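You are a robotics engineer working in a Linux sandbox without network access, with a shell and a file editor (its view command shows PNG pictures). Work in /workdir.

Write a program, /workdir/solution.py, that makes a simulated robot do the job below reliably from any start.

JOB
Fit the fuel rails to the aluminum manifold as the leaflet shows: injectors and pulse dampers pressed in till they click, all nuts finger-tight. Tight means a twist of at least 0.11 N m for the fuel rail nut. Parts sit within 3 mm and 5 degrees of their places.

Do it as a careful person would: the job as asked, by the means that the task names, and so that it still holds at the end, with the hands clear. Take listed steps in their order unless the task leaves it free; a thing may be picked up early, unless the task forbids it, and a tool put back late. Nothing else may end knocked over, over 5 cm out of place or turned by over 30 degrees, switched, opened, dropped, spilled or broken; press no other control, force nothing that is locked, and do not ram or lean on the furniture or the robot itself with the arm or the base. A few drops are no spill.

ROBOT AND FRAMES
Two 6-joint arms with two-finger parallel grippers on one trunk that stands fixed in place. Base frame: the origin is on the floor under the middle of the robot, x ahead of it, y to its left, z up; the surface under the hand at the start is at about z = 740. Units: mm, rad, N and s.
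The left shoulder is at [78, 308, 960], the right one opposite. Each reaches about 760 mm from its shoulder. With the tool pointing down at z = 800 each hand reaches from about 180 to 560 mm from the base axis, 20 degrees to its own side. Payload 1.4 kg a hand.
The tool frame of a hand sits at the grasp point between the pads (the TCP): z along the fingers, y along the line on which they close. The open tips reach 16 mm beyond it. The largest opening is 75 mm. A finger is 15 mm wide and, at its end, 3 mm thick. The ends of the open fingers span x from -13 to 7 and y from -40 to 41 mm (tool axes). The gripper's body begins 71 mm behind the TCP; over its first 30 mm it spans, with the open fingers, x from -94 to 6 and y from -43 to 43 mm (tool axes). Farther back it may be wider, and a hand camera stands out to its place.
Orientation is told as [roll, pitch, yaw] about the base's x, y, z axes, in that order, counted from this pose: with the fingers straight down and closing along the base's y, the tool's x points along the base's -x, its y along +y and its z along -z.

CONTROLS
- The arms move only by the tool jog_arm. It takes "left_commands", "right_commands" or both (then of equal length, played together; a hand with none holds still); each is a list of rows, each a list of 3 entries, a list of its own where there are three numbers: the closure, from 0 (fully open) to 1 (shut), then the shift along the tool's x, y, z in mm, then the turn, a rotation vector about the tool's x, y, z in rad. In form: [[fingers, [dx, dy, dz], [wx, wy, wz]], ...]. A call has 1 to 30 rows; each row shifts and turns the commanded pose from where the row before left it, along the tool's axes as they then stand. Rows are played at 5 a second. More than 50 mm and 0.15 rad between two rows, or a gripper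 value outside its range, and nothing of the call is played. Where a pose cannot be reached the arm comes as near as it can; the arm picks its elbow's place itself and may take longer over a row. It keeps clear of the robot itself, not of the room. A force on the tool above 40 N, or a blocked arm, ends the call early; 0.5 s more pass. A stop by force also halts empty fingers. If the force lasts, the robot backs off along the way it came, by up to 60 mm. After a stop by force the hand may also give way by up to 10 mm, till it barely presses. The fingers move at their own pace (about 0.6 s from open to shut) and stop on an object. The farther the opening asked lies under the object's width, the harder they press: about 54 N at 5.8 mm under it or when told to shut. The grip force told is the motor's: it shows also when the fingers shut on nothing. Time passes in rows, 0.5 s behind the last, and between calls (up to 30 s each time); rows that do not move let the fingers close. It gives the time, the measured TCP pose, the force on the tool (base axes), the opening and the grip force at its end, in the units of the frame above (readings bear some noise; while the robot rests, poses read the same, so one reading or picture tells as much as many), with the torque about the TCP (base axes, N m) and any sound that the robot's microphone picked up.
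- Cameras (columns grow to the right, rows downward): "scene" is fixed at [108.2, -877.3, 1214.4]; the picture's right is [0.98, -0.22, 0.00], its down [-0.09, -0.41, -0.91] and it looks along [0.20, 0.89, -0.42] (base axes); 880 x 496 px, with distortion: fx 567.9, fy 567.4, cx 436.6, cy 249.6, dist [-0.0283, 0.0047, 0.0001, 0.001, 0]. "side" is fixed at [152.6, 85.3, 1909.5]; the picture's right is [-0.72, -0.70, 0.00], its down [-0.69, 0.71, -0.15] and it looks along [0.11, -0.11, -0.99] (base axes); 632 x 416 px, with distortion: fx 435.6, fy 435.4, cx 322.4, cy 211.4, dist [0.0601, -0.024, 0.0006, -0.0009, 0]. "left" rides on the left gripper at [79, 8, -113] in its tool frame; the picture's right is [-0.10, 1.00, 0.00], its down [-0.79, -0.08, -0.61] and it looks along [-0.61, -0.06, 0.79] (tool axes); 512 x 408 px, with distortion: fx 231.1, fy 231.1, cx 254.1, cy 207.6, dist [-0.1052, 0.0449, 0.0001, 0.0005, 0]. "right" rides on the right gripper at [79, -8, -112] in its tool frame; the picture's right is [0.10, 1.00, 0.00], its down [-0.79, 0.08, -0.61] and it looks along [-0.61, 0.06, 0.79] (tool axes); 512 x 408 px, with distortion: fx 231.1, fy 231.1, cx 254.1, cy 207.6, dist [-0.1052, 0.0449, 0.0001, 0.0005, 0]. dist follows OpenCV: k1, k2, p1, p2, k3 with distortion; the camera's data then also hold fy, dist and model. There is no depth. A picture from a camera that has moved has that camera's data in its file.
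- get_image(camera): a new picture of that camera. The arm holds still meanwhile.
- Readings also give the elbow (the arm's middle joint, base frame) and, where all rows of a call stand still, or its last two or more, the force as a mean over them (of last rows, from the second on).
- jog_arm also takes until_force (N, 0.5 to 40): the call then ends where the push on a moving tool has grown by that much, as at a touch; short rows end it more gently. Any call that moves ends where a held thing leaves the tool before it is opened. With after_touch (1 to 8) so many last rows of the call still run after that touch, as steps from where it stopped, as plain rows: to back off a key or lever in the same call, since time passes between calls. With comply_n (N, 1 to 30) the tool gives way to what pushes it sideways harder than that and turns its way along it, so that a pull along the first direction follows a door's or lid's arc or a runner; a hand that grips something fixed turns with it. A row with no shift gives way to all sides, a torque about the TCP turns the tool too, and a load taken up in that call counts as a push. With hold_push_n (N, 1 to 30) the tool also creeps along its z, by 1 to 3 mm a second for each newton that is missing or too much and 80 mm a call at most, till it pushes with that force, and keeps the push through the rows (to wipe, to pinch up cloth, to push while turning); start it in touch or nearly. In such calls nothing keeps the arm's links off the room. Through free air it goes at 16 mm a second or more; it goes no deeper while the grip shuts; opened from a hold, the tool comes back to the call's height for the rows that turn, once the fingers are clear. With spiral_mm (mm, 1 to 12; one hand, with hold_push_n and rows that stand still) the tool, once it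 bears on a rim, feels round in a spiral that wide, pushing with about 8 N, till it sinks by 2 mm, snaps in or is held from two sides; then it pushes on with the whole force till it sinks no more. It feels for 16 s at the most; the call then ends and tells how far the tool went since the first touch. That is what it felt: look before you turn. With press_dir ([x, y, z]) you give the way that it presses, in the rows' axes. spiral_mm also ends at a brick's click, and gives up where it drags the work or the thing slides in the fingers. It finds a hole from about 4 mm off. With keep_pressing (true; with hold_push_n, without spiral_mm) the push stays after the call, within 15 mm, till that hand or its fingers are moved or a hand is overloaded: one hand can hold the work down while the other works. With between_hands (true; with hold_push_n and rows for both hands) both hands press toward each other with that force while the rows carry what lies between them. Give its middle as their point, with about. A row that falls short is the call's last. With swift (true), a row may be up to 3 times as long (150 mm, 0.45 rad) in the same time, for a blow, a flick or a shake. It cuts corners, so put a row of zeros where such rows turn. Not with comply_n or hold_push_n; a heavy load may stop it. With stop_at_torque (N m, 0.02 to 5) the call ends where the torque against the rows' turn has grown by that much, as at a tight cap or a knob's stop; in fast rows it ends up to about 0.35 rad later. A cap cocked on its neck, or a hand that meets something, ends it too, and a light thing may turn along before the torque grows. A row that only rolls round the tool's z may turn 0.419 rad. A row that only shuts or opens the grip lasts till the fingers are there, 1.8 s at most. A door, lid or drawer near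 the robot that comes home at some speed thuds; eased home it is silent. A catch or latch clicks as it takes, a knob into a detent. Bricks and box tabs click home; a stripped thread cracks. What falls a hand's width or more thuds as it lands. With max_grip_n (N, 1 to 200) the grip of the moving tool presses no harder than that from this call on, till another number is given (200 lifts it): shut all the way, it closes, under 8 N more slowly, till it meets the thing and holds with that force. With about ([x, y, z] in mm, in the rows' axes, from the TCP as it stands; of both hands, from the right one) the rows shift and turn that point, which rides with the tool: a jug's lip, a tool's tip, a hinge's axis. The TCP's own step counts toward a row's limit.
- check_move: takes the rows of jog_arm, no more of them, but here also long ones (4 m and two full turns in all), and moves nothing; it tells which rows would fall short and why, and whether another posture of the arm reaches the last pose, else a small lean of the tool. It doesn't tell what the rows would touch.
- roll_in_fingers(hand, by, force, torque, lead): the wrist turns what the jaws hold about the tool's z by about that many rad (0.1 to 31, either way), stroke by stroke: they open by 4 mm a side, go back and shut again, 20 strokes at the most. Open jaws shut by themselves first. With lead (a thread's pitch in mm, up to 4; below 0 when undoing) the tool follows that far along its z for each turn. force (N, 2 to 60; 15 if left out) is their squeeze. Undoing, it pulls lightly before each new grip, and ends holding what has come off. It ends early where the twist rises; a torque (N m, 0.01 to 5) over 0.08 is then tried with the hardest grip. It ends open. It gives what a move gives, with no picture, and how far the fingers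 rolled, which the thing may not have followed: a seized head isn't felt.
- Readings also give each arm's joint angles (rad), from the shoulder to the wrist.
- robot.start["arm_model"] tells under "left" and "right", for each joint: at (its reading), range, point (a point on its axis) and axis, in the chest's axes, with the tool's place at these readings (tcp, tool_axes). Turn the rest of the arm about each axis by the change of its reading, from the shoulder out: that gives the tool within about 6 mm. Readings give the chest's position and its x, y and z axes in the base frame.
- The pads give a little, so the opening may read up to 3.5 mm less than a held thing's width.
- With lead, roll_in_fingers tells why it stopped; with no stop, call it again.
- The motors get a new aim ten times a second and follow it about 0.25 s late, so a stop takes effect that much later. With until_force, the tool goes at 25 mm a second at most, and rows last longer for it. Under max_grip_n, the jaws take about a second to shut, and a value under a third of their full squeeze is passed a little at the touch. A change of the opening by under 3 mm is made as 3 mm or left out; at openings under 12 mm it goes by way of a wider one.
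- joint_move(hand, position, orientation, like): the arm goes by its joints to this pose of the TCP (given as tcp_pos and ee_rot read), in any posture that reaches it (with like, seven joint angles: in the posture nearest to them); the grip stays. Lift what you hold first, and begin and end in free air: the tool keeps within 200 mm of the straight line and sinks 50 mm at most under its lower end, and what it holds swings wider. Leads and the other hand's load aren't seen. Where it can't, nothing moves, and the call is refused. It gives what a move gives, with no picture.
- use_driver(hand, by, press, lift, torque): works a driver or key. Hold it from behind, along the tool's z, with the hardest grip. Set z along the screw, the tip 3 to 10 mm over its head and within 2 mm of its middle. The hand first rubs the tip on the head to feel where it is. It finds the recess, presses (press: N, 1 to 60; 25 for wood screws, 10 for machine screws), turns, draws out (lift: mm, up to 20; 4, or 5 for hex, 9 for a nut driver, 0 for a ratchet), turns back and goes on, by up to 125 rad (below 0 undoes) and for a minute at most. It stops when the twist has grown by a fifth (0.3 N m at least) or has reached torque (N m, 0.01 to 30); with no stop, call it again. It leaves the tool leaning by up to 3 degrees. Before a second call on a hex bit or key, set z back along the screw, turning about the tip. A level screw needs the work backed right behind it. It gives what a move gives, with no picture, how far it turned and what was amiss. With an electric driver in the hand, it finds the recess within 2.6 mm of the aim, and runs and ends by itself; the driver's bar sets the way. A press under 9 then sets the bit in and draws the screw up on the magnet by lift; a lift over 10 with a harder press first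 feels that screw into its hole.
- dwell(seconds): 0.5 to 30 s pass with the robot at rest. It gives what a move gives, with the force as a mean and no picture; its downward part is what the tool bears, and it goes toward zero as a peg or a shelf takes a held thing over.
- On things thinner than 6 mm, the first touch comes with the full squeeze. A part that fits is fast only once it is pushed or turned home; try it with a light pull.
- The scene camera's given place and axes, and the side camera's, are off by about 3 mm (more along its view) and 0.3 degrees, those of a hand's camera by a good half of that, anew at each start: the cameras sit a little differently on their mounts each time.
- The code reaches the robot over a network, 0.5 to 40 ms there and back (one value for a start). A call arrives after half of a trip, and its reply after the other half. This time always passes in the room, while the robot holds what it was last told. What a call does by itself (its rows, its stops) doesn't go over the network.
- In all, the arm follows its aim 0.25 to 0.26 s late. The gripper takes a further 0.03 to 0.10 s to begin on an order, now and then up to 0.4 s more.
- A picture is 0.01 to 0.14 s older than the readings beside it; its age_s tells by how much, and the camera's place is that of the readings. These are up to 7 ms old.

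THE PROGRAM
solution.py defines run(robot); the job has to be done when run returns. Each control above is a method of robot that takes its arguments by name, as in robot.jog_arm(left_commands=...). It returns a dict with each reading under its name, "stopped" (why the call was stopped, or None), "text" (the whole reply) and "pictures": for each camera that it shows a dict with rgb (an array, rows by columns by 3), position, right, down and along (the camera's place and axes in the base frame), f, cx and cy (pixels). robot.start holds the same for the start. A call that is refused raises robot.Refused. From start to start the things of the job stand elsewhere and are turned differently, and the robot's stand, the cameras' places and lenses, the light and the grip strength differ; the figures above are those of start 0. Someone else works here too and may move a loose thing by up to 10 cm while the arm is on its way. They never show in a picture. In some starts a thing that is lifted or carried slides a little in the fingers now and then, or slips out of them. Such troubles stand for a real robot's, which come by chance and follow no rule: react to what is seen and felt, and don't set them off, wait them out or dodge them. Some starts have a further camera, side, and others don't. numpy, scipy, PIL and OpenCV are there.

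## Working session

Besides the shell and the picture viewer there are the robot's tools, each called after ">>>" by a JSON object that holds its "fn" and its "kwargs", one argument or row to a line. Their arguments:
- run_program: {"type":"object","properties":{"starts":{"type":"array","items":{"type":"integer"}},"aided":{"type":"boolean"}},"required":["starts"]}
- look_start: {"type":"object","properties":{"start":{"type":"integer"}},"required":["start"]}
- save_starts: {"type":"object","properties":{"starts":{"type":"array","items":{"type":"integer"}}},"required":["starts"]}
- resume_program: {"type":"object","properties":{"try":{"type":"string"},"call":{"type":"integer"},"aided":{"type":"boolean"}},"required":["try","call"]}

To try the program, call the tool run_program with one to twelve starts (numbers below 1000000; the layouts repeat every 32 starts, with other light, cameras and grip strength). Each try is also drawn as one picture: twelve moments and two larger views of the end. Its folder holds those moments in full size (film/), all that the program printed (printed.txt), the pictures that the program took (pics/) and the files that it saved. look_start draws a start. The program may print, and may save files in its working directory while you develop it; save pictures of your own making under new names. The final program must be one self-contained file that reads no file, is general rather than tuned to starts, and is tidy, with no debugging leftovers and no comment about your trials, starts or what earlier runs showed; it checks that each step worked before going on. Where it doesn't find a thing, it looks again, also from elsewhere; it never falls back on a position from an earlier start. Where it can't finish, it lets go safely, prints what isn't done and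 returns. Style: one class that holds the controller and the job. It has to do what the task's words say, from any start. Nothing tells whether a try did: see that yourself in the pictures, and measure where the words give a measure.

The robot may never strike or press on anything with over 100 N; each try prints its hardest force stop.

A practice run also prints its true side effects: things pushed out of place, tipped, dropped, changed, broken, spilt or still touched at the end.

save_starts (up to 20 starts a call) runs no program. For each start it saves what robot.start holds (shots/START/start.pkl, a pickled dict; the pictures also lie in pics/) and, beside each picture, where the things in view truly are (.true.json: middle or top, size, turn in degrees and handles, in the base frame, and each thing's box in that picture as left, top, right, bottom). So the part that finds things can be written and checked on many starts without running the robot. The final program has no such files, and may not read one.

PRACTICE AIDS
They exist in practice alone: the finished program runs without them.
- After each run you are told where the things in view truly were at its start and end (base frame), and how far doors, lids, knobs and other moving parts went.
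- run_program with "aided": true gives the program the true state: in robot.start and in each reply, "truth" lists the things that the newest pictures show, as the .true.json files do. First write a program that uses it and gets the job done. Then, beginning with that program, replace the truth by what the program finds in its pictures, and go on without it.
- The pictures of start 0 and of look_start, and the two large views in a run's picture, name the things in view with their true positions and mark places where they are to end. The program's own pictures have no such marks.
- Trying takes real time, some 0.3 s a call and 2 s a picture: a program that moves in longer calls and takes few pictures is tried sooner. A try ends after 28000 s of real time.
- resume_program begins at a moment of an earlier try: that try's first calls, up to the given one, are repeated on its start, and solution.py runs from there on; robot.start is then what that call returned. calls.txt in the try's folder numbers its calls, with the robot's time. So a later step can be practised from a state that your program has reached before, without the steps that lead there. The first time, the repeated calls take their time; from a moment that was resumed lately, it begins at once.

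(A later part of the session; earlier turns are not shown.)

```bash
cd /workdir; cat src/d_parts.py; sed -n '/^def guesses/,/^def find_board/p' src/e_finder.py; cat exp_full.py; cat stub.py
```

```text
# ---------------------------------------------------------------------------
# The things of the job, each with its z axis up as it is fitted and its origin at its foot
# ---------------------------------------------------------------------------

PLATE_FOOT, PLATE_TOP, BOSS_TOP, PORT_TOP, POST_TOP, STUD_TOP = 1.8, 9.8, 31.4, 55.7, 62.0, 110.9
BORES = [(x, y) for x in (66, -66) for y in (-90, 0, 90)]
STUDS = [(x, y) for x in (90, -90) for y in (-45, 45)]
ALONG_X = turn(Y * np.pi / 2)


def mark(radius, height, x=0.0, y=0.0):
    """The dark mouth of a round hole."""
    return rod("hole", radius, height - 0.1, height + 0.05, shift(x, y, 0))


def manifold_shape():
    solids = [slab("alloy", 84, 146, PLATE_FOOT, PLATE_TOP, 14), slab("alloy", 42, 128, PORT_TOP - 7, PORT_TOP, 14)]
    for x, y in BORES:
        port = shift(20 * np.sign(x), y, 0)
        solids += [slab("alloy", 18.5, 32, PLATE_TOP, PORT_TOP - 7, 10, port),
                   slab("hole", 14.7, 27.8, PORT_TOP - 0.1, PORT_TOP + 0.05, 9.6, port),
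                   rod("alloy", 12.8, PLATE_TOP, BOSS_TOP, shift(x, y, 0)), mark(7.3, BOSS_TOP, x, y)]
    for x, y in STUDS:
        at = shift(x, y, 0)
        solids += [rod("alloy", 15, PLATE_FOOT, PLATE_TOP, at), lathe("alloy", [(PLATE_TOP, 12), (21.8, 8.9)], at),
                   rod("alloy", 8.9, PLATE_TOP, POST_TOP, at), rod("black", 3.4, POST_TOP, STUD_TOP - 13.7, at),
                   lathe("black", [(STUD_TOP - 13.7, 3.72), (STUD_TOP - 1.5, 3.72), (STUD_TOP, 2.2)], at),
                   mark(4.13, PLATE_TOP, 66 * np.sign(x), 132 * np.sign(y))]
    return body(solids, 3)


MANIFOLD = manifold_shape()
LEAFLET_LEAN = 0.53
LEAFLET = body([slab("paper", 0.5, 210, 0, 297, place=shift(0, 0, 9) @ turn(LEAFLET_LEAN * Y))], 6)


def wedge(half_width):
    """The room that the leaflet and its stand take, from the foot of its face back."""
    return body([solid("paper", [(x, y, z) for y in (-half_width, half_width)
                                 for x, z in ((-6, 0), (148, 268), (170, 268), (170, 0))])], 999)


def injector_shape():
    plug = [(x, y, z) for x in (6, 20.7) for y in (-6.1, 6.1) for z in (37, 48.6)]
    return body([lathe("black", [(0, 3.7), (3.2, 5.8), (14.4, 5.8)]),
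                 lathe("seal", [(6.4, 5.8), (7.2, 6.9), (9.1, 6.9), (9.9, 5.8)]),
                 rod("steel", 9.3, 14.4, 17.2), rod("steel", 8.2, 17.2, 25.4),
                 lathe("teal", [(25.4, 8.2), (48.5, 8.2), (49.5, 7.2)]), rod("teal", 5.2, 49.5, 56),
                 lathe("black", [(55.9, 6.0), (56.8, 6.9), (58.8, 6.9), (59.7, 6.0)]),
                 lathe("teal", [(59.7, 6.4), (62, 6.4), (64, 4.5)]), solid("teal", plug)], 1.5)


def spacer_shape():
    return body([lathe("black", [(0, 7.1), (0.6, 7.6), (36.4, 7.6), (37, 7.1)]),
                 mark(4.2, 37), rod("hole", 4.2, -0.05, 0.1)], 1.5)


def rail_shape():
    axis = shift(0, 0, 22.7) @ ALONG_X
    solids = [rod("red", 8.25, -107.7, 132.2, axis), rod("red", 8.6, 28, 41.8, shift(118, 0, 0)),
              rod("steel", 3.0, -128.5, -107.7, axis, 12)]
    solids += [lathe("red", [(0, 9.2), (1.2, 10.1), (14, 10.1), (17, 7)], shift(x, 0, 0)) for x in (-90, 0, 90)]
    for x in (-45, 45):
        eye, root = rod("red", 10.8, 28.3, 30.9, shift(x, -24, 0)), slab("red", 10.8, 1, 28.3, 30.9, 0, shift(x, -2, 0))
        solids += [solid("red", np.vstack([eye.corners, root.corners])), mark(4.4, 30.9, x, -24)]
    return body(solids, 2.5)


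def nut_shape(sides=6, radius=7.55):
    return body([lathe("brass", [(0, 8.1), (1.3, 8.1), (3.2, 6.5)]),
                 lathe("brass", [(1, radius), (10, radius), (10.8, radius - 0.8)], sides=sides),
                 mark(3.3, 10.8), rod("hole", 3.3, -0.05, 0.1)], 1.0)


ROUND_NUT = nut_shape(24, 7.1)


def damper_shape():
    return body([lathe("brass", [(0, 3), (1.3, 4.1), (9.9, 4.1)]),
                 lathe("brass", [(9.9, 12.7), (11.2, 15), (17.5, 15.2), (23.9, 14.8), (27, 12.2)])], 1.5)


PLAY = 9.0  # how much wider than the part the fingers usually stand as they come and go


def inside_pad(points):
    """How far inside the outline of a finger's face these points lie, in the tool's axes."""
    x, z = points[..., 0], points[..., 2]
    return np.minimum.reduce([FINGER[0, 0] - z, FINGER[0, 1] - x, z + 60,
                              0.8 * (x - np.interp(-z, -FINGER[:, 0], FINGER[:, 2]))])


def pinches(shape, tools, give=0.45):
    """Of these tool poses in a part's axes, those that pinch it well: centred on it, with their widths and demerits."""
    found, surface = [], shape.points[shape.paints != PAINT["hole"]]
    for T in tools:
        points = apply(inverse(T), surface)
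        depth = inside_pad(points)
        if depth.max() < 2.4 or points[np.abs(points[:, 1]) < 45, 2].min() < -55:
            continue
        faces, contacts = [], []
        for way in (-1, 1):
            out = way * points[:, 1]
            faces.append(out[depth > -1.2].max())
            contacts.append(np.flatnonzero((depth > 0) & (out > faces[-1] - give)))
        if min(map(len, contacts)) < 1:
            continue
        spots = [points[rows][:, ::2] for rows in contacts]
        lengths = [np.hypot(*np.ptp(s, axis=0)) for s in spots]
        hold = min(depth[rows].max() for rows in contacts)
        askew = np.maximum(spots[0].min(0), spots[1].min(0)) - np.minimum(spots[0].max(0), spots[1].max(0))
        if hold > 2.4 and askew.max() < 0.3 and sum(faces) < 66:
            found.append((T @ shift(0, (faces[1] - faces[0]) / 2, 0), sum(faces),
                          14 / hold ** 2 + 4 / (min(lengths) + 2) + 0.002 * np.hypot(*spots[0].mean(0) - [0, 6]) ** 2))
    tools, widths, demerits = zip(*found) if found else (np.zeros((0, 4, 4)), (), ())
    return Record(tools=np.array(tools), widths=np.array(widths), demerits=np.array(demerits),
                  plays=np.full(len(widths), PLAY))


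def grasps_of(shape, lines, leans, give=0.45):
    """The usual grasps. Each line is a frame whose y is a way to close through its origin; the tool leans about it."""
    bites = (-2, 0, 2), (0, 0, 7), (1, 0, 11)
    return pinches(shape, [line @ spin(1, lean) @ FINGERS_DOWN @ shift(np.negative(bite))
                           for line, lean, bite in itertools.product(lines, np.radians(leans), bites)], give)


def kind_of(name, shape, paint, rests, area, lines, leans, balls, twins=(np.eye(4),), pinched=None, give=0.45):
    """A kind of part; twins leave it alike.

    Each rest is a way in its own axes that may point up as it lies, a toll, and the tilt from which it falls into it.
    """
    painted, pinched = body([s for s in shape.solids if s.paint == PAINT[paint]], 99), pinched or shape
    points = np.random.default_rng(0).uniform(painted.corners.min(0), painted.corners.max(0), (6000, 3))
    depth = clearance(points, [(painted, np.eye(4))])
    return Record(name=name, shape=shape, paint=paint, area=area, round=len(twins) > 1, twins=np.array(twins),
                  rests=[Record(up=unit(up), toll=toll, tilt=tilt) for up, toll, tilt in rests], balls=np.array(balls, float),
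                  spots=points[(depth < -0.5) & (depth > -2)][:90], pinched=pinched, give=give,
                  grasps=grasps_of(pinched, lines, leans, give))


SPINS = spin(2, np.radians(np.arange(0, 360, 15)))
LEANS = sorted({way * lean for lean in (0, 12, 24, 33, 40, 45, 50, 57, 66, 78, 90) for way in (-1, 1)})
ALL_ROUND = sorted({half + lean for lean in LEANS for half in (0, 180)} - {270})


def part_kinds():
    tube = [shift(x, 0, 22.7) @ spin(0, np.radians(tilt)) @ half for x in (-68, -20, 0, 20, 68)
            for tilt in range(-48, 49, 8) for half in SPINS[::12]]
    return {kind.name: kind for kind in [
        kind_of("injector", injector_shape(), "teal", [((-0.16, side, -0.02), 0, 0) for side in (1, -1)], 550,
                [shift(0, 0, z) @ T for z in (30, 42.8) for T in SPINS], LEANS,
                [(0, 0, z, 8) for z in range(8, 60, 8)] + [(14, 0, 43, 8)]),
        kind_of("spacer", spacer_shape(), "black", [(Z, 0, 0), (X, 5, 0)], 300,
                [shift(0, 0, z) for z in (18.5, 28)], LEANS, [(0, 0, z, 7.6) for z in (7.6, 15, 22, 29.4)],
                [*SPINS, *(turn(np.pi * X, 18.5 * Z) @ SPINS)]),
        kind_of("rail", rail_shape(), "red", [(Z, 0, 0)], 3000, tube, (-40, -28, -14, 0, 14, 28, 40),
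                [(x, 0, 22.7, 9) for x in range(-122, 130, 13)] + [(x, 0, 10, 10) for x in (-90, 0, 90)]
                + [(x, -26, 29.6, 9) for x in (-45, 45)] + [(118, 0, 34, 9)]),
        kind_of("nut", nut_shape(), "brass", [(Z, 0, 0.6), (-Z, 0, 0), (Y - 0.16 * Z, 2, 0.35)], 150,
                [shift(0, 0, z) for z in (3.5, 7.3, 9.5)], ALL_ROUND, [(0, 0, 5.4, 8)], SPINS, ROUND_NUT, 1.1),
        kind_of("damper", damper_shape(), "brass", [(Z, 6, 0), (-Z, 0, 0), (X, 3, 0.17)], 600,
                [shift(0, 0, 17.5)], ALL_ROUND, [(0, 0, 17, 15), (0, 0, 4, 4)], SPINS)]}


def turning_grasp(lean):
    """A grasp on a nut's flats from above, with the fingertips just over its flange."""
    T = spin(1, lean) @ FINGERS_DOWN
    rim = apply(T, [(x, 0, z) for z, x in (*FINGER[2::-1, :2], *FINGER[:3, ::2])])
    low = rim[:, 2].argmin()
    level = rim[low, 2] + 5
    sides = [np.interp(level, edge[:, 2], edge[:, 0]) for edge in (rim[low::-1], rim[low:])]
    return shift(-np.clip(np.mean(sides), rim[low, 0] - 5, rim[low, 0] + 5), 0, 3.8 - rim[low, 2]) @ T


TURNING_GRASPS = [turning_grasp(lean) for lean in np.radians(np.arange(-54, 55, 6))]


def board(half_x, half_y, height, usual, holes):
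    """A wooden tray with its holes (x, y, radius), and its usual place beside the manifold."""
    shape = body([slab("wood", half_x, half_y, 0, height, 4), *[mark(r, height, x, y) for x, y, r in holes]], 3)
    return Record(shape=shape, half=np.array([half_x, half_y]), height=height, usual=usual, holes=np.array(holes))


RACK = board(89, 70, 22.4, (-16, 286), [(x, y, 7.6) for x in (-58, 0, 58) for y in (-24.5, 37.5)])
TRAY = board(95, 97.5, 16, (-16, -300), [(x, y, 8.7) for x in (62, 7.5) for y in (60.5, 8)]
             + [(x, -54, 5.5) for x in (65.5, 1.5)])
COLLAR = 14.4
ACROSS_PLUG = 28.9
RAIL_FOOT = POST_TOP + 37 - 28.3
TAB_TOP = RAIL_FOOT + 30.9
PITCH = 1.25


def seats():
    """Where each part belongs, in the manifold's axes, how deep that place is, and at what heights it may stand there."""
    rails = [shift(66, 0, RAIL_FOOT) @ spin(2, np.pi / 2), shift(-66, 0, RAIL_FOOT) @ spin(2, -np.pi / 2)]
    places = {"injector": ([shift(x, y, BOSS_TOP - COLLAR) @ spin(2, -np.pi / 2) for x, y in BORES], COLLAR, [2]),
              "spacer": ([shift(x, y, POST_TOP) for x, y in STUDS], STUD_TOP - POST_TOP, [0, 5, 12, 20, 28, 36]),
              "rail": (rails, 12.0, [0, 4, 8, 12]),
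              "nut": ([shift(x, y, TAB_TOP + 8) for x, y in STUDS], STUD_TOP - TAB_TOP - 8, [-8, -5.3, -2.7, 0]),
              "damper": ([T @ shift(118, 0, 41.8 - 9.9) for T in rails], 9.9, [0, 3, 6])}
    return {name: [Record(place=T, depth=depth, heights=heights, part=None, done=False, firm=0, misses=0, shunned=[])
                   for T in poses]
            for name, (poses, depth, heights) in places.items()}
def guesses(view, kind, patch, rests, most=4):
    """These resting poses, turned and shifted so that the part's colour and a patch best cover each other."""
    grain = 1.4 * np.sqrt(kind.area / len(kind.spots)) * patch.scale + 0.5
    evidence = np.where(view.known, np.float32(0.6), likeness(view, kind.paint))
    centre = kind.spots.mean(0)

    def overlap(poses):
        pixels = project(view, apply_all(poses, kind.spots - centre)).astype(np.float32)
        gaps = ((pixels ** 2).sum(2)[..., None] - 2 * pixels @ patch.pixels.T).min(1) + (patch.pixels ** 2).sum(1)
        return np.where(inside(view, pixels), sample(evidence, pixels), 0.6).mean(1) * (1 / (1 + gaps / grain ** 2)).mean(1)

    found = []
    for T in np.array(rests) @ shift(centre):
        T[:2, 3] = 0
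        upright = kind.round and abs(T[2, 2]) > 0.9
        poses = shift(on_level(view, patch.middle, T[2, 3])[0] * [1, 1, 0]) @ SPINS[:1 if upright else None] @ T
        marks = overlap(poses)
        spread = np.sqrt(kind.spots.var(0).sum()) * (0.6 if kind.name == "rail" else 0.2)
        peaks = [k for k in np.argsort(-marks) if marks[k] >= max(marks[k - 1], marks[(k + 1) % len(marks)])]
        found += [climb(overlap, poses[k:k + 1], (spread, spread, 0.15)) for k in peaks[:3]]
    found.sort(key=lambda item: -item[0])
    return [T @ shift(-centre) for mark, T in found[:most] if mark > max(0.3, 0.75 * found[0][0])]


def evidence(view, pixels, scene):
    """How well a scene explains these pixels, as a log likelihood.

    Each paint gets a colour of its own, shaded by its slope. A bore in the brass of its first thing has to be dark.
    """
    _, paint, owner, normal = cast(view.pose[:3, 3], rays_of(view, pixels), [*scene, *in_sight(view)])
    tint, root = np.log(sample(view.image, pixels[None])[0] + 10), np.linalg.cholesky(TINT_METRIC + GREY / 0.2 ** 2)
    total = 0.0
    for index in np.unique(paint):
        rows = paint == index
        A = np.vstack([np.c_[np.ones(rows.sum()), normal[rows] - normal[rows].mean(0)], np.eye(4) * 2])
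        b = np.vstack([(tint[rows] - TINTS[index] + TINTS[PAINT["wood"]] - view.wood) @ root, np.zeros((4, 3))])
        total -= 25 * np.log1p(((A @ np.linalg.lstsq(A, b, rcond=None)[0] - b) ** 2).sum(1)).sum() / len(pixels)
    bore, brass = (tint[(owner == 0) & (paint == PAINT[name])].mean(1) for name in ("hole", "brass"))
    if len(bore) > 3 and len(brass):
        darkness = np.clip(np.median(brass) - np.median(bore), 0, 0.6) - 0.25
        total += (4 + 10 * abs(scene[0][1][2, 2])) * darkness * min(16 * len(bore) / len(brass), 1)
    return total


def guise(kind, T):
    """What a resting part is, and which way up it lies."""
    return kind.name, round(T[2, 2])


def best_rest(view, patch, tries, scene, support):
    """Fits each try (a kind and a resting pose) and gives the fit that explains the patch best, or None.

    Support tells how much earlier pictures speak for each guise; the fit bears it on, with this picture added.
    """
    fits = []
    for kind, T in tries:
        found = fit([view], kind.shape, T, resting_prior(T), scene, (round(2 + 3 * patch.scale), 4, 3, 2), most=200)
        found.visible, painted = paint_shown(view, kind, found.pose, scene)
        found.kind, found.merit = kind, found.score * painted
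        base = np.r_[apply(found.pose, kind.shape.middle)[:2], apply(found.pose, kind.shape.corners)[:, 2].min()]
        rests = base[2] < BENCH + 8 or clearance(base[None], scene)[0] < 5
        if rests and found.visible > 0.25 and found.count > 8 and found.merit > (0.35 if kind.paint == "black" else 0.1):
            fits.append(found)
    if not fits:
        return None
    corners = np.vstack([patch.pixels, *[project(view, apply(f.pose, f.kind.shape.corners)) for f in fits]])
    low, high = np.maximum(corners.min(0) - 3, 0), np.minimum(corners.max(0) + 3, view.size - 1)
    step = max(1.0, np.sqrt(np.prod(high - low) / 2500))
    window = np.stack(np.meshgrid(*[np.arange(a, b, step) for a, b in zip(low, high)]), -1).reshape(-1, 2)
    for found in fits:
        found.guise = guise(found.kind, found.pose)
        found.evidence = evidence(view, window, [(found.kind.shape, found.pose), *scene]) + 6 * np.log(found.merit + 0.05)
        if found.kind.paint == "brass":
            found.evidence = (found.evidence * min(patch.scale, 1.0) ** 2 + 0.6 * (found.guise[1] + support.get(found.guise, 0)))
    fits.sort(key=lambda found: found.evidence)
    fits[-1].support = {found.guise: max(found.evidence - fits[-1].evidence + SURE, 0) for found in fits}
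    return fits[-1]


def spot_manifold(view):
    """A rough pose of the manifold: where the picture, seen from above, shows a grey top with six dark ports."""
    xs, ys = np.arange(200, 800, 4.0), np.arange(-400, 400, 4.0)
    grid = np.stack([*np.meshgrid(xs, ys, indexing="ij"), np.full((len(xs), len(ys)), BENCH + PORT_TOP)], -1)
    tint = np.log(sample(view.image, project(view, grid)) + 10)
    light, warmth = tint.mean(2), np.clip(tint[..., 0] - tint[..., 2], 0, 0.4)
    patch, found = np.stack(np.meshgrid(*[np.arange(-34, 35) * 4.0] * 2, indexing="ij"), -1), []
    for yaw in np.radians(np.arange(-48, 49, 6)):
        x, y = np.moveaxis(np.abs(patch @ turn(yaw * Z)[:2, :2]), -1, 0)
        top = (x < 41) & (y < 128)
        ports = (np.abs(x - 20) < 14) & ((y < 27) | (np.abs(y - 90) < 27))

        def mean(image, mask):
            return cv2.filter2D(image, -1, (mask / mask.sum()).astype(np.float32))

        spread = np.sqrt(np.maximum(mean(light ** 2, top) - mean(light, top) ** 2, 0) + 0.01)
        marks = (mean(light, top & ~ports) - mean(light, ports)) / (2 * spread) - 1.5 * mean(warmth, top)
        i, j = np.unravel_index(marks.argmax(), marks.shape)
        found.append((marks[i, j], shift(xs[i], ys[j], BENCH) @ turn(yaw * Z)))
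    return max(found, key=lambda item: item[0])[1]


def find_board(views, board, manifold):
from spy import *
LIMIT=6300
core.PATIENCE=4800
class J(Job):
    def attempt(s,*a):
        try: r=Job.attempt(s,*a)
        except Exception: traceback.print_exc();r=False;s.bad=getattr(s,'bad',0)+1
        if getattr(s,'bad',0)>5: raise KeyboardInterrupt
        return r
def run(robot):
    j=J(Spy(robot));core.JOB[0]=j;core.DEBUG=Dbg();core.HOOK[0]=checkpoint
    try: j.run()
    except Exception: traceback.print_exc()
    log('END',round(time.time()-core.T0),'s real',round(time.process_time()),'s cpu')
import sys,os,threading,time,re
os.environ['OMP_NUM_THREADS']='1';os.environ['OPENBLAS_NUM_THREADS']='1'
sys.path.insert(0,'/workdir')
def run(robot):
    sys.stdout=sys.stderr=open('out.txt','w')
    src=open('/workdir/exp.py').read();limit=int((re.findall(r'LIMIT=(\d+)',src) or [900])[0])
    t=threading.Timer(limit+120,lambda:os._exit(3));t.daemon=True;t.start()
    g={};exec(src,g);sys.modules['spy'].END[0]=time.time()+limit
    try: g['run'](robot)
    except KeyboardInterrupt: print('WATCHDOG')
    finally: t.cancel();sys.stdout.flush()
```

```bash
cd /workdir; cat t40.py; cat exp_lag.py; cat spy.py; cat t32.py; sed -n 290,304p src/g_job.py; grep -n "rests\|toll" src/*.py
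```

```text
from dev import *
import itertools
np.set_printoptions(precision=2,linewidth=200)
S=[]
for s in (41,40,36,33,38):
    D=[d for d in pickle.load(open(f'runs/039_start{s}/lag.pkl','rb')) if d['tag']!='dwell']
    A=np.array([d['angles'] for d in D]);ch=frames(1,A)
    J=np.cross(joint_axes(ch),ch[:,6,None,:3,3]-ch[:,:6,:3,3])
    S.append((D,A,weight_torques(1,A),J))
def ev(gd,gf,cl,gt,th,c3=.03,c16=.16,leak=0,ext=False):
    E=[];X=[]
    for D,A,W,J in S:
        dr=np.zeros(6);fr=DEAD_BAND.copy()
        for d,a,w,j in zip(D,A,W,J):
            lag=dr-c3*w/JOINT_STIFFNESS+d['ways']*(fr+c16*np.abs(w)/JOINT_STIFFNESS)
            m=(d['goal']-d['before'])*d['ways']>th;r=(d['trail']-lag)
            if d['tag']!='travel': E.append((r*((d['goal']-d['before'])*d['ways']>.004))@j);X.append(a[2]<-.55)
            r=np.clip(r,-cl,cl)*m*(gt if d['tag']=='travel' else 1)
            dr=dr*(1-leak)+gd*r;fr=np.clip(fr+gf*d['ways']*r,.3*DEAD_BAND,2*DEAD_BAND)
    E=np.array(E);X=np.array(X);return np.sqrt((E[~X]**2).mean(0)),np.sqrt((E[X]**2).mean(0)),np.linalg.norm(E,axis=1).mean().round(3)
print('now',ev(.15,.07,.008,1,.004))
for gd in(0,.08,.15,.25,.35,.5):
    for gf in(0,.03,.07,.15): print(gd,gf,ev(gd,gf,.012,1,.004))
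for k in dict(cl=.004),dict(cl=.02),dict(gt=0),dict(gt=.5),dict(gt=2),dict(th=.0015),dict(th=.008),dict(c3=0),dict(c3=.06),dict(c16=.12),dict(c16=.19),dict(leak=.03),dict(leak=.1):
    print(k,ev(**{**dict(gd=.25,gf=.07,cl=.012,gt=1,th=.004),**k}))
from spy import *
import glob
LIMIT=620
DATA=[]
def run(robot):
    s=start_no();f=min(int(re.findall(r'state(\d+)',p)[0]) for p in glob.glob(f'/workdir/runs/038_start{s}/state*.pkl'))
    j=restore(robot,f'038_start{s}',f);j.robot.calls=0;j.read(robot.start)
    for a in j.arms: a.command=a.tool;a.closure=0.5
    def learn(arm,before,goal,tag):
        trail=np.nan_to_num(backward(arm.side,arm.command)-arm.angles)
        DATA.append(dict(side=arm.side,tag=tag,angles=arm.angles,trail=trail,ways=arm.ways,before=before,goal=goal,droop=arm.droop,friction=arm.friction,clock=j.reply['clock'],force=arm.force))
        miss=np.clip(trail-joint_lag(arm,arm.angles,arm.ways),-.008,.008)*((goal-before)*arm.ways>.004)
        if tag!='dwell':
            arm.droop=arm.droop+.15*miss;arm.friction=np.clip(arm.friction+.07*arm.ways*miss,.3*DEAD_BAND,2*DEAD_BAND)
    j.learn_lag=lambda arm,before:learn(arm,before,arm.angles,'travel')
    R=np.random.default_rng(s)
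    spots=[(j.manifold@x.place)[:3,3] for x in j.seats['injector']]*2+[p.pose[:3,3] for p in j.parts if p.kind.name=='injector']
    try:
      while j.reply['clock']<330:
        arm=j.arms[0];p=spots[R.integers(len(spots))].copy();p[2]=BENCH+R.uniform(100,150)
        T=tool_at(p,heading(p-shoulder(1))+R.uniform(-.7,.7,300),R.uniform(.1,.9,300),R.uniform(-.3,.3,300))
        A=readings_for(arm,T);A=A[slack(arm,A)>.06]
        if not len(A): continue
        A=A[j.room(arm,A,j.scene())>22]
        if not len(A) or not j.attempt(j.go,arm,A[0]): continue
        T=true_frames(arm,A[0])[6]
        for k,back in enumerate([6*Z]*3+[-7*T[:3,2]]*2+[6*Z]):
            if not j.attempt(j.glide,arm,shift(back)@T,T): break
            learn(arm,readings_for(arm,shift(back)@T),readings_for(arm,T),'down' if back[2]==6 else 'along')
            log(k,p.round(),A[0][2].round(2),(T-j.tool(arm))[:3,3])
        j.read(j.robot.dwell(seconds=1));learn(arm,arm.angles,readings_for(arm,T),'dwell')
        pickle.dump(DATA,open('lag.pkl','wb'))
    except Exception: traceback.print_exc()
from dev import *
import core,os,traceback,re
cv2.setNumThreads(1)
STD=re.compile(r'^(clock|left_|right_|chest|left joints allow|right joints allow)|joints allow a turn')
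END=[time.time()+900]
class Spy:
    def __init__(s,robot,calls=0): s.robot=robot;s.start=robot.start;s.Refused=robot.Refused;s.calls=calls;s.truth=robot.start.get('truth')
    def __getattr__(s,name):
        def f(**k):
            s.calls+=1
            if time.time()>END[0]: raise KeyboardInterrupt
            try: r=getattr(s.robot,name)(**k)
            except s.Refused as e: core.log('REFUSED',name,e);raise
            if r.get('truth'): s.truth=r['truth']
            t=' / '.join(l for l in r['text'].split('\n') if l.strip() and not STD.search(l))
            t=re.sub(r"( / )?stops so far: \d+( / )?","",t)
            if name!="get_image" and t: core.log(name,r['stopped'],'>>',t[:420])
            return r
        return f
class P(pickle.Pickler):
    def persistent_id(s,o): return s.ids.get(id(o))
def consts(j): return {**{'kind'+n:k for n,k in j.kinds.items()},'RACK':RACK,'TRAY':TRAY}
def checkpoint(j,tag=''):
    with open(f'state{j.robot.calls}.pkl','wb') as f:
        p=P(f);p.ids={id(o):n for n,o in consts(j).items()};p.dump({k:v for k,v in vars(j).items() if k not in('robot','kinds','reply')})
    core.log('CHECKPOINT',j.robot.calls,tag)
def restore(robot,run,call,cls=None):
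    j=(cls or Job).__new__(cls or Job);j.kinds=part_kinds();u=pickle.Unpickler(open(f'/workdir/runs/{run}/state{call}.pkl','rb'));u.persistent_load=consts(j).get
    vars(j).update(u.load());j.reply={'clock':0};core.JOB[0]=j
    if robot is not None: j.robot=Spy(robot,call);j.reply=robot.start
    return j
def start_no(): return int(re.findall(r'start(\d+)',os.getcwd())[-1])
class Dbg(list):
    "saves each fit as a small picture instead of keeping it"
    def append(s,item):
        v,k,f=item;os.makedirs('fits',exist_ok=True);n=len(os.listdir('fits'))
        big=k.name in('anchor','rail');box=(0,0,512,300) if big else around(v,apply(f.pose,k.shape.middle),60)
        im=draw(v,[(k.shape,f.pose)],f=1.5 if big else 3,box=box) if not big else draw(v,[(k.shape,f.pose)],f=2,box=box)
        cv2.imwrite(f'fits/{v.number}_{n}_{k.name}.png',im[...,::-1])
def truth(j,name,cam='scene'):
    j.robot.get_image(camera=cam)
    return [t for t in j.robot.truth if name in t['name']]
from t7 import *
CASES=[(8,(690,-66)),(8,(709,66)),(14,(685,136)),(31,(677,177)),(11,(633,-98)),(29,(740,250))]
for n,xy in CASES[int(sys.argv[1])::2]:
    j=world(n);p=min(j.parts,key=lambda p:np.hypot(*(apply(p.pose,p.kind.shape.middle)[:2]-xy)));s=j.seats[p.kind.name][0]
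    for full in (0,1):
        if full:
            for q,t in zip([q for q in j.loose(j.kinds['injector']) if q is not p],j.seats['injector'][::-1]): j.occupy(t,q)
        for lw in (2,2,8):
            t=time.time();c,H=j.plan(p,s,leeway=lw)
            if H: h=H[0];q=readings_for(h.arm,approach_poses((h.pose@h.grasp)[None],np.zeros(1)));print(n,xy,full,lw,round(c),tell(h),len(H),'gap',room_for(h.arm,q,j.scene(without=[p]),h.width+h.play)[:,0],'elbow',q[0,0,2].round(2),round(h.play),f'{time.time()-t:.0f}s')
            else: print(n,xy,full,lw,'inf')
        """Travels to joint readings, with the other arm out of the way."""
        self.park(self.other(arm))
        self.travel(arm, goal)

    def attempt(self, step, *arguments):
        """Does a step and gives whether it worked; after a mishap the hands back off from their work."""
        try:
            step(*arguments)
            return True
        except (Mishap, self.robot.Refused) as mishap:
            log("MISHAP", step.__name__, mishap)
            self.trouble = mishap
        for arm in self.arms:
            way_out, arm.way_out = arm.way_out, None
            if way_out:
src/d_parts.py:129:def kind_of(name, shape, paint, rests, area, lines, leans, balls, twins=(np.eye(4),), pinched=None, give=0.45):
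src/d_parts.py:132:    Each rest is a way in its own axes that may point up as it lies, a toll, and the tilt from which it falls into it.
src/d_parts.py:138:                  rests=[Record(up=unit(up), toll=toll, tilt=tilt) for up, toll, tilt in rests], balls=np.array(balls, float),
src/e_finder.py:120:def guesses(view, kind, patch, rests, most=4):
src/e_finder.py:132:    for T in np.array(rests) @ shift(centre):
src/e_finder.py:180:        rests = base[2] < BENCH + 8 or clearance(base[None], scene)[0] < 5
src/e_finder.py:181:        if rests and found.visible > 0.25 and found.count > 8 and found.merit > (0.35 if kind.paint == "black" else 0.1):
src/e_finder.py:234:    """What is known of a part that rests: its height and tilt well, its place and heading roughly."""
src/f_plan.py:12:def site(T, depth=0.0, toll=0.0, anchor=None, shunned=(), width=None, tipped=()):
src/f_plan.py:17:    return Record(pose=T, depth=depth, toll=toll, anchor=anchor, shunned=shunned, width=width, tipped=tipped)
src/f_plan.py:145:    cost = h.cost + 1.5 + demerits[h.grasp] + np.array([s.toll for s in sites])[h.site] / 2 + 1.0 * h.tipped
src/g_job.py:498:                rests = [set_down(kind, swing(rest.up, Z), level * Z) for rest in kind.rests
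src/g_job.py:501:                    rests += [shift(0, 0, BENCH + TRAY.height - sunk) for sunk in (7, 14)]
src/g_job.py:502:                for group, most in [([rest], 2) for rest in rests] if paint == "brass" else [(rests, 4)]:
src/h_hand.py:19:            for rest in kind.rests:
src/h_hand.py:24:                    sites.append(site(set_down(kind, T, (*spot[:2], BENCH)), toll=rest.toll, tipped=tipped))
```

```bash
cd /workdir; cat src/f_plan.py; cat t31.py; ls; ls -d runs/* tries/* 2>/dev/null | tail -20; df -h /workdir | tail -1
```

```text
# ---------------------------------------------------------------------------
# Planning: the cheapest chain of grasps and set-downs that takes a part to its seat
# ---------------------------------------------------------------------------

STAND_OFF = 30.0  # how far back along the fingers the hand comes from
HOVER = 12.0      # how high a part hangs over the mouth of its place
NUT_GAP = 28.0    # the opening of the fingers as they swing back round a nut


def site(T, depth=0.0, toll=0.0, anchor=None, shunned=(), width=None, tipped=()):
    """A pose in which a part can be taken or left, with the width across which it is best held there.

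    Shunned lists the arms and tool poses that failed there. From the tipped poses, the part falls into this one.
    """
    return Record(pose=T, depth=depth, toll=toll, anchor=anchor, shunned=shunned, width=width, tipped=tipped)


def strain(arm, angles):
    """The demerit of postures near a joint's limit or with the elbow nearly straight."""
    return 1.5 * np.exp(-np.maximum(slack(arm, angles), 0) / 0.06) + 2 * np.maximum(-0.6 - angles[..., 2], 0)


def approach_poses(tools, depth):
    """For each grasping tool pose: itself, the stand-off behind it, and two on its way up."""
    rises = np.zeros((2, len(tools), 4, 4))
    rises[..., 2, 3] = np.multiply.outer([0.5, 1.0], depth + HOVER + 4)
    return np.stack([tools, tools @ shift(0, 0, -STAND_OFF), *(tools + rises)])


def joined(*tables):
    """Records of arrays, end to end."""
    return Record(**{name: np.concatenate([getattr(table, name) for table in tables]) for name in vars(tables[0])})


def picked(table, rows):
    return Record(**{name: column[rows] for name, column in vars(table).items()})


def makeshift_grasps(arms, part, depth, scene, random, count=40000):
    """Tables of grasps, drawn at random, that reach a part in an awkward place."""
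    kind, draw = part.kind, random.uniform
    long = int(kind.name != "rail") * 2
    low, high = kind.shape.corners[:, long].min(), kind.shape.corners[:, long].max()
    lines = spin(long, draw(-np.pi, np.pi, count))
    lines[:, :3, 3] = 22.7 * Z if kind.name == "rail" else 0
    lines[:, long, 3] = draw(low + 2, high - 2, count)
    if kind.name != "rail" and abs(part.pose[2, 2]) < 0.9:
        lines[::5] = shift(0, 0, (low + high) / 2) @ spin(0, np.pi / 2)
    bites = np.tile(np.eye(4), (count, 1, 1))
    bites[:, 0, 3], bites[:, 2, 3] = draw(-4, 5, count), np.minimum(draw(-13, -3, count), draw(-13, 3, count))
    tools = lines @ spin(1, draw(-np.pi, np.pi, count)) @ FINGERS_DOWN @ bites
    return [grasps for arm in arms for grasps in refined_grasps(arm, part, tools, depth, scene, random)]


def refined_grasps(arm, part, tools, depth, scene, random):
    """Yields the best of these grasps for an arm, then the best of some near them, and so on."""
    for spread in (1.0, 0.6, 0.4, 0.0):
        axes = part.pose[2, :3] @ tools[:, :3, :3]
        tools = tools[(axes[:, 2] < -0.38) & (np.abs(axes[:, 1]) < 0.7)]
        tools = tools[slack(arm, readings_for(arm, part.pose @ tools, sag=False)) > 0]
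        grasps = pinches(part.kind.pinched, tools[:1500], part.kind.give)
        grasps.plays = np.minimum(random.uniform(4.5, 11, len(grasps.plays)), WIDEST - grasps.widths)
        angles = readings_for(arm, approach_poses(part.pose @ grasps.tools, np.full(len(grasps.plays), depth)))
        able = (slack(arm, angles) > 0).all(0)
        if not able.any():
            return
        grasps, angles = picked(grasps, able), angles[:, able]
        gap = room_for(arm, angles, scene, grasps.widths + grasps.plays, horizon=8).min(0)
        grasps.demerits += 1 + 12 / grasps.plays + 3 * (part.pose[2, :3] @ grasps.tools[:, :3, :3])[:, 1] ** 2
        best = picked(grasps, np.argsort(grasps.demerits + crowding(gap, 99) + strain(arm, angles).max(0))[:12])
        yield best
        tools = np.repeat(best.tools, 60, axis=0)
        for axis in range(3):
            tools = tools @ spin(axis, random.normal(0, 0.07 * spread, len(tools)))
        tools[:, :3, 3] += random.normal(0, 2 * spread, (len(tools), 3))
        tools = random.permutation(tools)


def likeliest(sight, touches, reach, doubt):
    """The level shift at which a hole most likely is, after it wasn't found within reach of these touches.

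    A picture tells least along its line of sight, and shows a held part a little too near.
    """
    ahead = unit(sight * [1, 1, 0])
    along, across = np.mgrid[-7:7:0.2, -5:5:0.2].reshape(2, -1)
    spots = np.outer(along, ahead) + np.outer(across, np.cross(Z, ahead))
    belief = (6 * doubt ** 2 + ((along + 0.7 * sight @ ahead) / (0.8 + sight @ ahead)) ** 2 + (across / 0.8) ** 2) ** -4
    for touch in touches:
        belief *= 1 - 0.8 * np.exp(-((spots - touch) ** 2).sum(1) / reach ** 2)
    return spots[belief.argmax()]


def crowding(gap, leeway):
    """The demerit of a narrow gap; leeway is how much of the usual margin may be given up."""
    return np.where(gap + leeway > 0.3, 1.5 * np.exp(np.minimum(-gap, 0) / 2) + 2 * np.maximum(-gap, 0), np.inf)


def free_to_turn(arm, tools, scene):
    """In which of these poses the hand has room to turn a nut, to let go of it and to draw back."""
    angles = readings_for(arm, np.array([shift(0, 0, up) @ tools for up in (0, 25)]))
    free = (slack(arm, angles) > 0.035).all(0) & (angles[0, ..., 2] > -1.05)
    if free.any():
        free[free] = room_for(arm, angles[0, free], scene, NUT_GAP, horizon=4) > 1
    return free, angles[0]


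def possible_holds(arms, kind, sites, grasps, free):
    """All ways of holding the part at each site that an arm can reach with the hand above the bench.

    The fingers close nearly level, but for the grasps that are marked as free.
    """
    poses = (np.array([T for s in sites for T in (s.pose, *s.tipped)])[:, None] @ kind.twins).reshape(-1, 4, 4)
    owner, variant = np.repeat([(k, n) for k, s in enumerate(sites) for n in range(1 + len(s.tipped))], len(kind.twins), 0).T
    ups = poses[:, 2, :3]
    slope = 0.78 if kind.name == "rail" else 0.02 if kind.round else 0.3
    slope = np.where(owner < 2, max(slope, 0.14), slope)
    rows, grasp = np.nonzero((ups @ grasps[:, :3, 2].T < -0.38)
                             & (np.abs(ups @ grasps[:, :3, 1].T) < np.maximum(slope[:, None], 0.7 * free)))
    tools = poses[rows] @ grasps[grasp]
    edge = HAND_BALLS[np.abs(HAND_BALLS[:, 0] + 20) > 10]
    above = (tools[:, 2, ::2] @ edge[:, :3:2].T - edge[:, 3]).min(1) + tools[:, 2, 3] > BENCH + 0.5 - 4.5 * free[grasp]
    rows, grasp, tools = rows[above], grasp[above], tools[above]
    found = []
    for index, arm in enumerate(arms):
        angles = readings_for(arm, tools, sag=False)
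        able = slack(arm, angles) > 0
        found.append((rows[able], grasp[able], np.full(able.sum(), index), strain(arm, angles[able]), angles[able, 2]))
    rows, grasp, arm, cost, elbow = map(np.concatenate, zip(*found))
    return Record(poses=poses, rows=rows, site=owner[rows], tipped=variant[rows] > 0, grasp=grasp, arm=arm, cost=cost,
                  elbow=elbow)


def plan_moves(arms, kind, sites, scene, more=(), held=None, leeway=0.0):
    """The cheapest way from sites[0] to sites[1], as a cost and a list of holds that take and leave in turn.

    More grasps than the usual may be given. With held, an arm's index, the way begins in that hand, in the last grasp.
    Leeway is how much of the usual margin the hand may give up where it takes the part.
    """
    table = joined(kind.grasps, *more)
    grasps, widths, demerits = table.tools, table.widths, table.demerits
    h = possible_holds(arms, kind, sites, grasps, np.arange(len(grasps)) >= len(kind.grasps.tools))
    hold, depth = h.grasp * len(arms) + h.arm, np.array([s.depth for s in sites])[h.site]
    cost = h.cost + 1.5 + demerits[h.grasp] + np.array([s.toll for s in sites])[h.site] / 2 + 1.0 * h.tipped
    if sites[1].width:
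        cost += 4.0 * (h.site == 1) * (np.abs(widths[h.grasp] - sites[1].width) > 0.4)
    if kind.name == "nut":
        cost += (h.site == 1) * 16 / np.bincount(hold, h.site == 1)[hold].clip(1)
    cost += (h.site == 1) * (16.0 if kind.name in ("nut", "damper") else 8.0) * np.maximum(-0.55 - h.elbow, 0)
    for index in (0, 1):
        for arm, tool in sites[index].shunned:
            rows = np.flatnonzero((h.site == index) & (h.arm == (arm is arms[1])))
            unlike = (((h.poses[h.rows[rows]] @ grasps[h.grasp[rows]] - tool)[:, :3] * [1, 1, 1, 0.02]) ** 2).sum((1, 2))
            cost[rows] += 3.0 * np.exp(-unlike / 0.3)
    present, held = (None, False) if held is None else ((len(grasps) - 1) * len(arms) + held, True)
    if held:
        cost[(h.site == 0) | ((h.grasp == len(grasps) - 1) & (hold != present))] = np.inf
    checked = np.isinf(cost)

    def distances(source, may_hold, may_stand, first_hold=None):
        to_site, to_hold = np.full(len(sites), np.inf), np.full(len(grasps) * len(arms), np.inf)
        if first_hold is None:
            to_site[source] = 0
        else:
            to_hold[first_hold] = 0
        for _ in range(5):
            np.minimum.at(to_hold, hold, np.where(may_hold, to_site[h.site] + cost, np.inf))
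            np.minimum.at(to_site, h.site, np.where(may_stand, to_hold[hold] + cost, np.inf))
        return to_site, to_hold

    while True:
        out_site, out_hold = distances(0, (h.site != 1) & ~h.tipped, True, present)
        back_site, back_hold = distances(1, h.site != 0, ~h.tipped)
        if np.isinf(out_site[1]):
            return np.inf, []
        taking, leaving = np.where(h.tipped, np.inf, cost + back_hold[hold]), cost + back_site[h.site]
        chain = [] if held else [np.argmin(np.where(h.site == 0, taking, np.inf))]
        while len(chain) < 1 or len(chain) % 2 != held or h.site[chain[-1]] != 1:
            if len(chain) % 2 != held:
                chain.append(np.argmin(np.where(hold == (hold[chain[-1]] if chain else present), leaving, np.inf)))
            else:
                chain.append(np.argmin(np.where(h.site == h.site[chain[-1]], taking, np.inf)))
        if checked[chain].all():
            return out_site[1], [Record(arm=arms[h.arm[k]], site=sites[h.site[k]], pose=h.poses[h.rows[k]],
                                        grasp=grasps[h.grasp[k]], width=widths[h.grasp[k]],
                                        play=table.plays[h.grasp[k]], tipped=h.tipped[k]) for k in chain]
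        through = np.where(checked, np.inf, np.minimum(out_site[h.site] + taking, out_hold[hold] + leaving))
        batch = np.union1d(np.argsort(through)[:120], chain)
        batch = batch[~checked[batch]]
        checked[batch] = True
        for index, arm in enumerate(arms):
            rows = batch[h.arm[batch] == index]
            angles = readings_for(arm, approach_poses(h.poses[h.rows[rows]] @ grasps[h.grasp[rows]], depth[rows]))
            able = (slack(arm, angles) > 0).all(0)
            turned = able & (h.site[rows] == 1) & (kind.name == "nut")
            if turned.any():
                tools = h.poses[h.rows[rows[turned]]] @ spin(2, np.array([[-0.32], [0.32]])) @ grasps[h.grasp[rows[turned]]]
                able[turned] = free_to_turn(arm, tools, scene)[0].all(0)
            cost[rows[~able]] = np.inf
            rows, angles = rows[able], angles[:, able]
            if len(rows):
                gap = room_for(arm, angles, scene, (widths + table.plays)[h.grasp[rows]], horizon=8).min(0)
                given = np.where(h.site[rows] == 0, leeway, (hold[rows] == present) * np.where(h.site[rows] == 1, 1.8, 4.0))
                cost[rows] += crowding(gap, given) + 0.3 * strain(arm, angles[1:]).max(0)
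                middle = apply(sites[0].pose, kind.shape.middle)
                sights = (true_frames(arm, angles[1])[:, 6] @ arm.mount)[:, :3, 3] - middle
                hidden = cast(middle, unit(sights), scene)[0] < np.linalg.norm(sights, axis=1)
                cost[rows] += 6.0 * hidden * (h.site[rows] == 0)
from t26 import *
def one(r):
    j,v=setup(r);f=j.identify(v,r['patch'],'brass',[])
    return f and (f.guise,sum(f.support.values())-12)
if __name__=='__main__':
    S=[r for r,f in pickle.load(open('brass37f.pkl','rb')) if 'nut' in r['t']['name'] and r['patch'].scale>1.1]
    F=mp.Pool(2).map(one,S,8);C=np.zeros((3,5),int);U=[]
    for r,f in zip(S,F):
        c=4 if not f else 3 if f[0][0]!='nut' else {1:0,-1:1,0:2}[f[0][1]];t=cls(r['t']['tilt']);C[t,c]+=1
        if f and c!=t: print(r['run'][9:],r['n'],t,f)
        elif f: U.append((t,f[1]>4))
    print(C,[np.mean([u for t,u in U if t==k]) for k in range(3)])
M.pkl
__pycache__
ba0.py
brass.pkl
brass37.pkl
brass37f.pkl
brass37g.pkl
build.py
cal1.py
cal2.py
cal3.py
cal4.py
cal5.py
cal7.pkl
cal7b.pkl
core.py
crop.py
dev.py
e1.py
e2.py
e3.py
e4.py
e5.py
e6.py
e7.py
ed.py
exp.py
exp_full.py
exp_half.py
exp_lag.py
exp_right.py
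fake.py
final.py
grip0.py
gripP.pkl
groups.pkl
kin0.py
lg.sh
lib.py
m.py
make_final.py
man0.py
man1.py
man2.py
man32.pkl
manP.pkl
man_poses.pkl
mm.py
partP.pkl
parts0.py
pcal.py
pics
pk.py
pposes.pkl
runs
seg.sh
shots
solution.py
spy.py
src
src_ctx10
src_ctx11
src_ctx12
src_ctx5
src_ctx6
src_ctx8
src_ctx9
start0
stub.py
t1.py
t10.py
t11.py
t12.py
t13.py
t14.py
t15.py
t16.py
t17.py
t18.py
t19.py
t2.py
t20.py
t21.py
t22.py
t23.py
t24.py
t25.py
t26.py
t27.py
t28.py
t29.py
t3.py
t30.py
t31.py
t32.py
t33.py
t34.py
t35.py
t36.py
t37.py
t38.py
t39.py
t4.py
t40.py
t5.py
t6.py
t7.py
t8.py
t9.py
tab.py
tilt.pkl
top.txt
truth.pkl
v
vw.py
runs/037_start30
runs/037_start31
runs/037_start7
runs/038_start32
runs/038_start33
runs/038_start34
runs/038_start35
runs/038_start36
runs/038_start37
runs/038_start38
runs/038_start39
runs/038_start40
runs/038_start41
runs/038_start42
runs/038_start43
runs/039_start33
runs/039_start36
runs/039_start38
runs/039_start40
runs/039_start41
/dev/vda        252G   11G   71G  13% /
```

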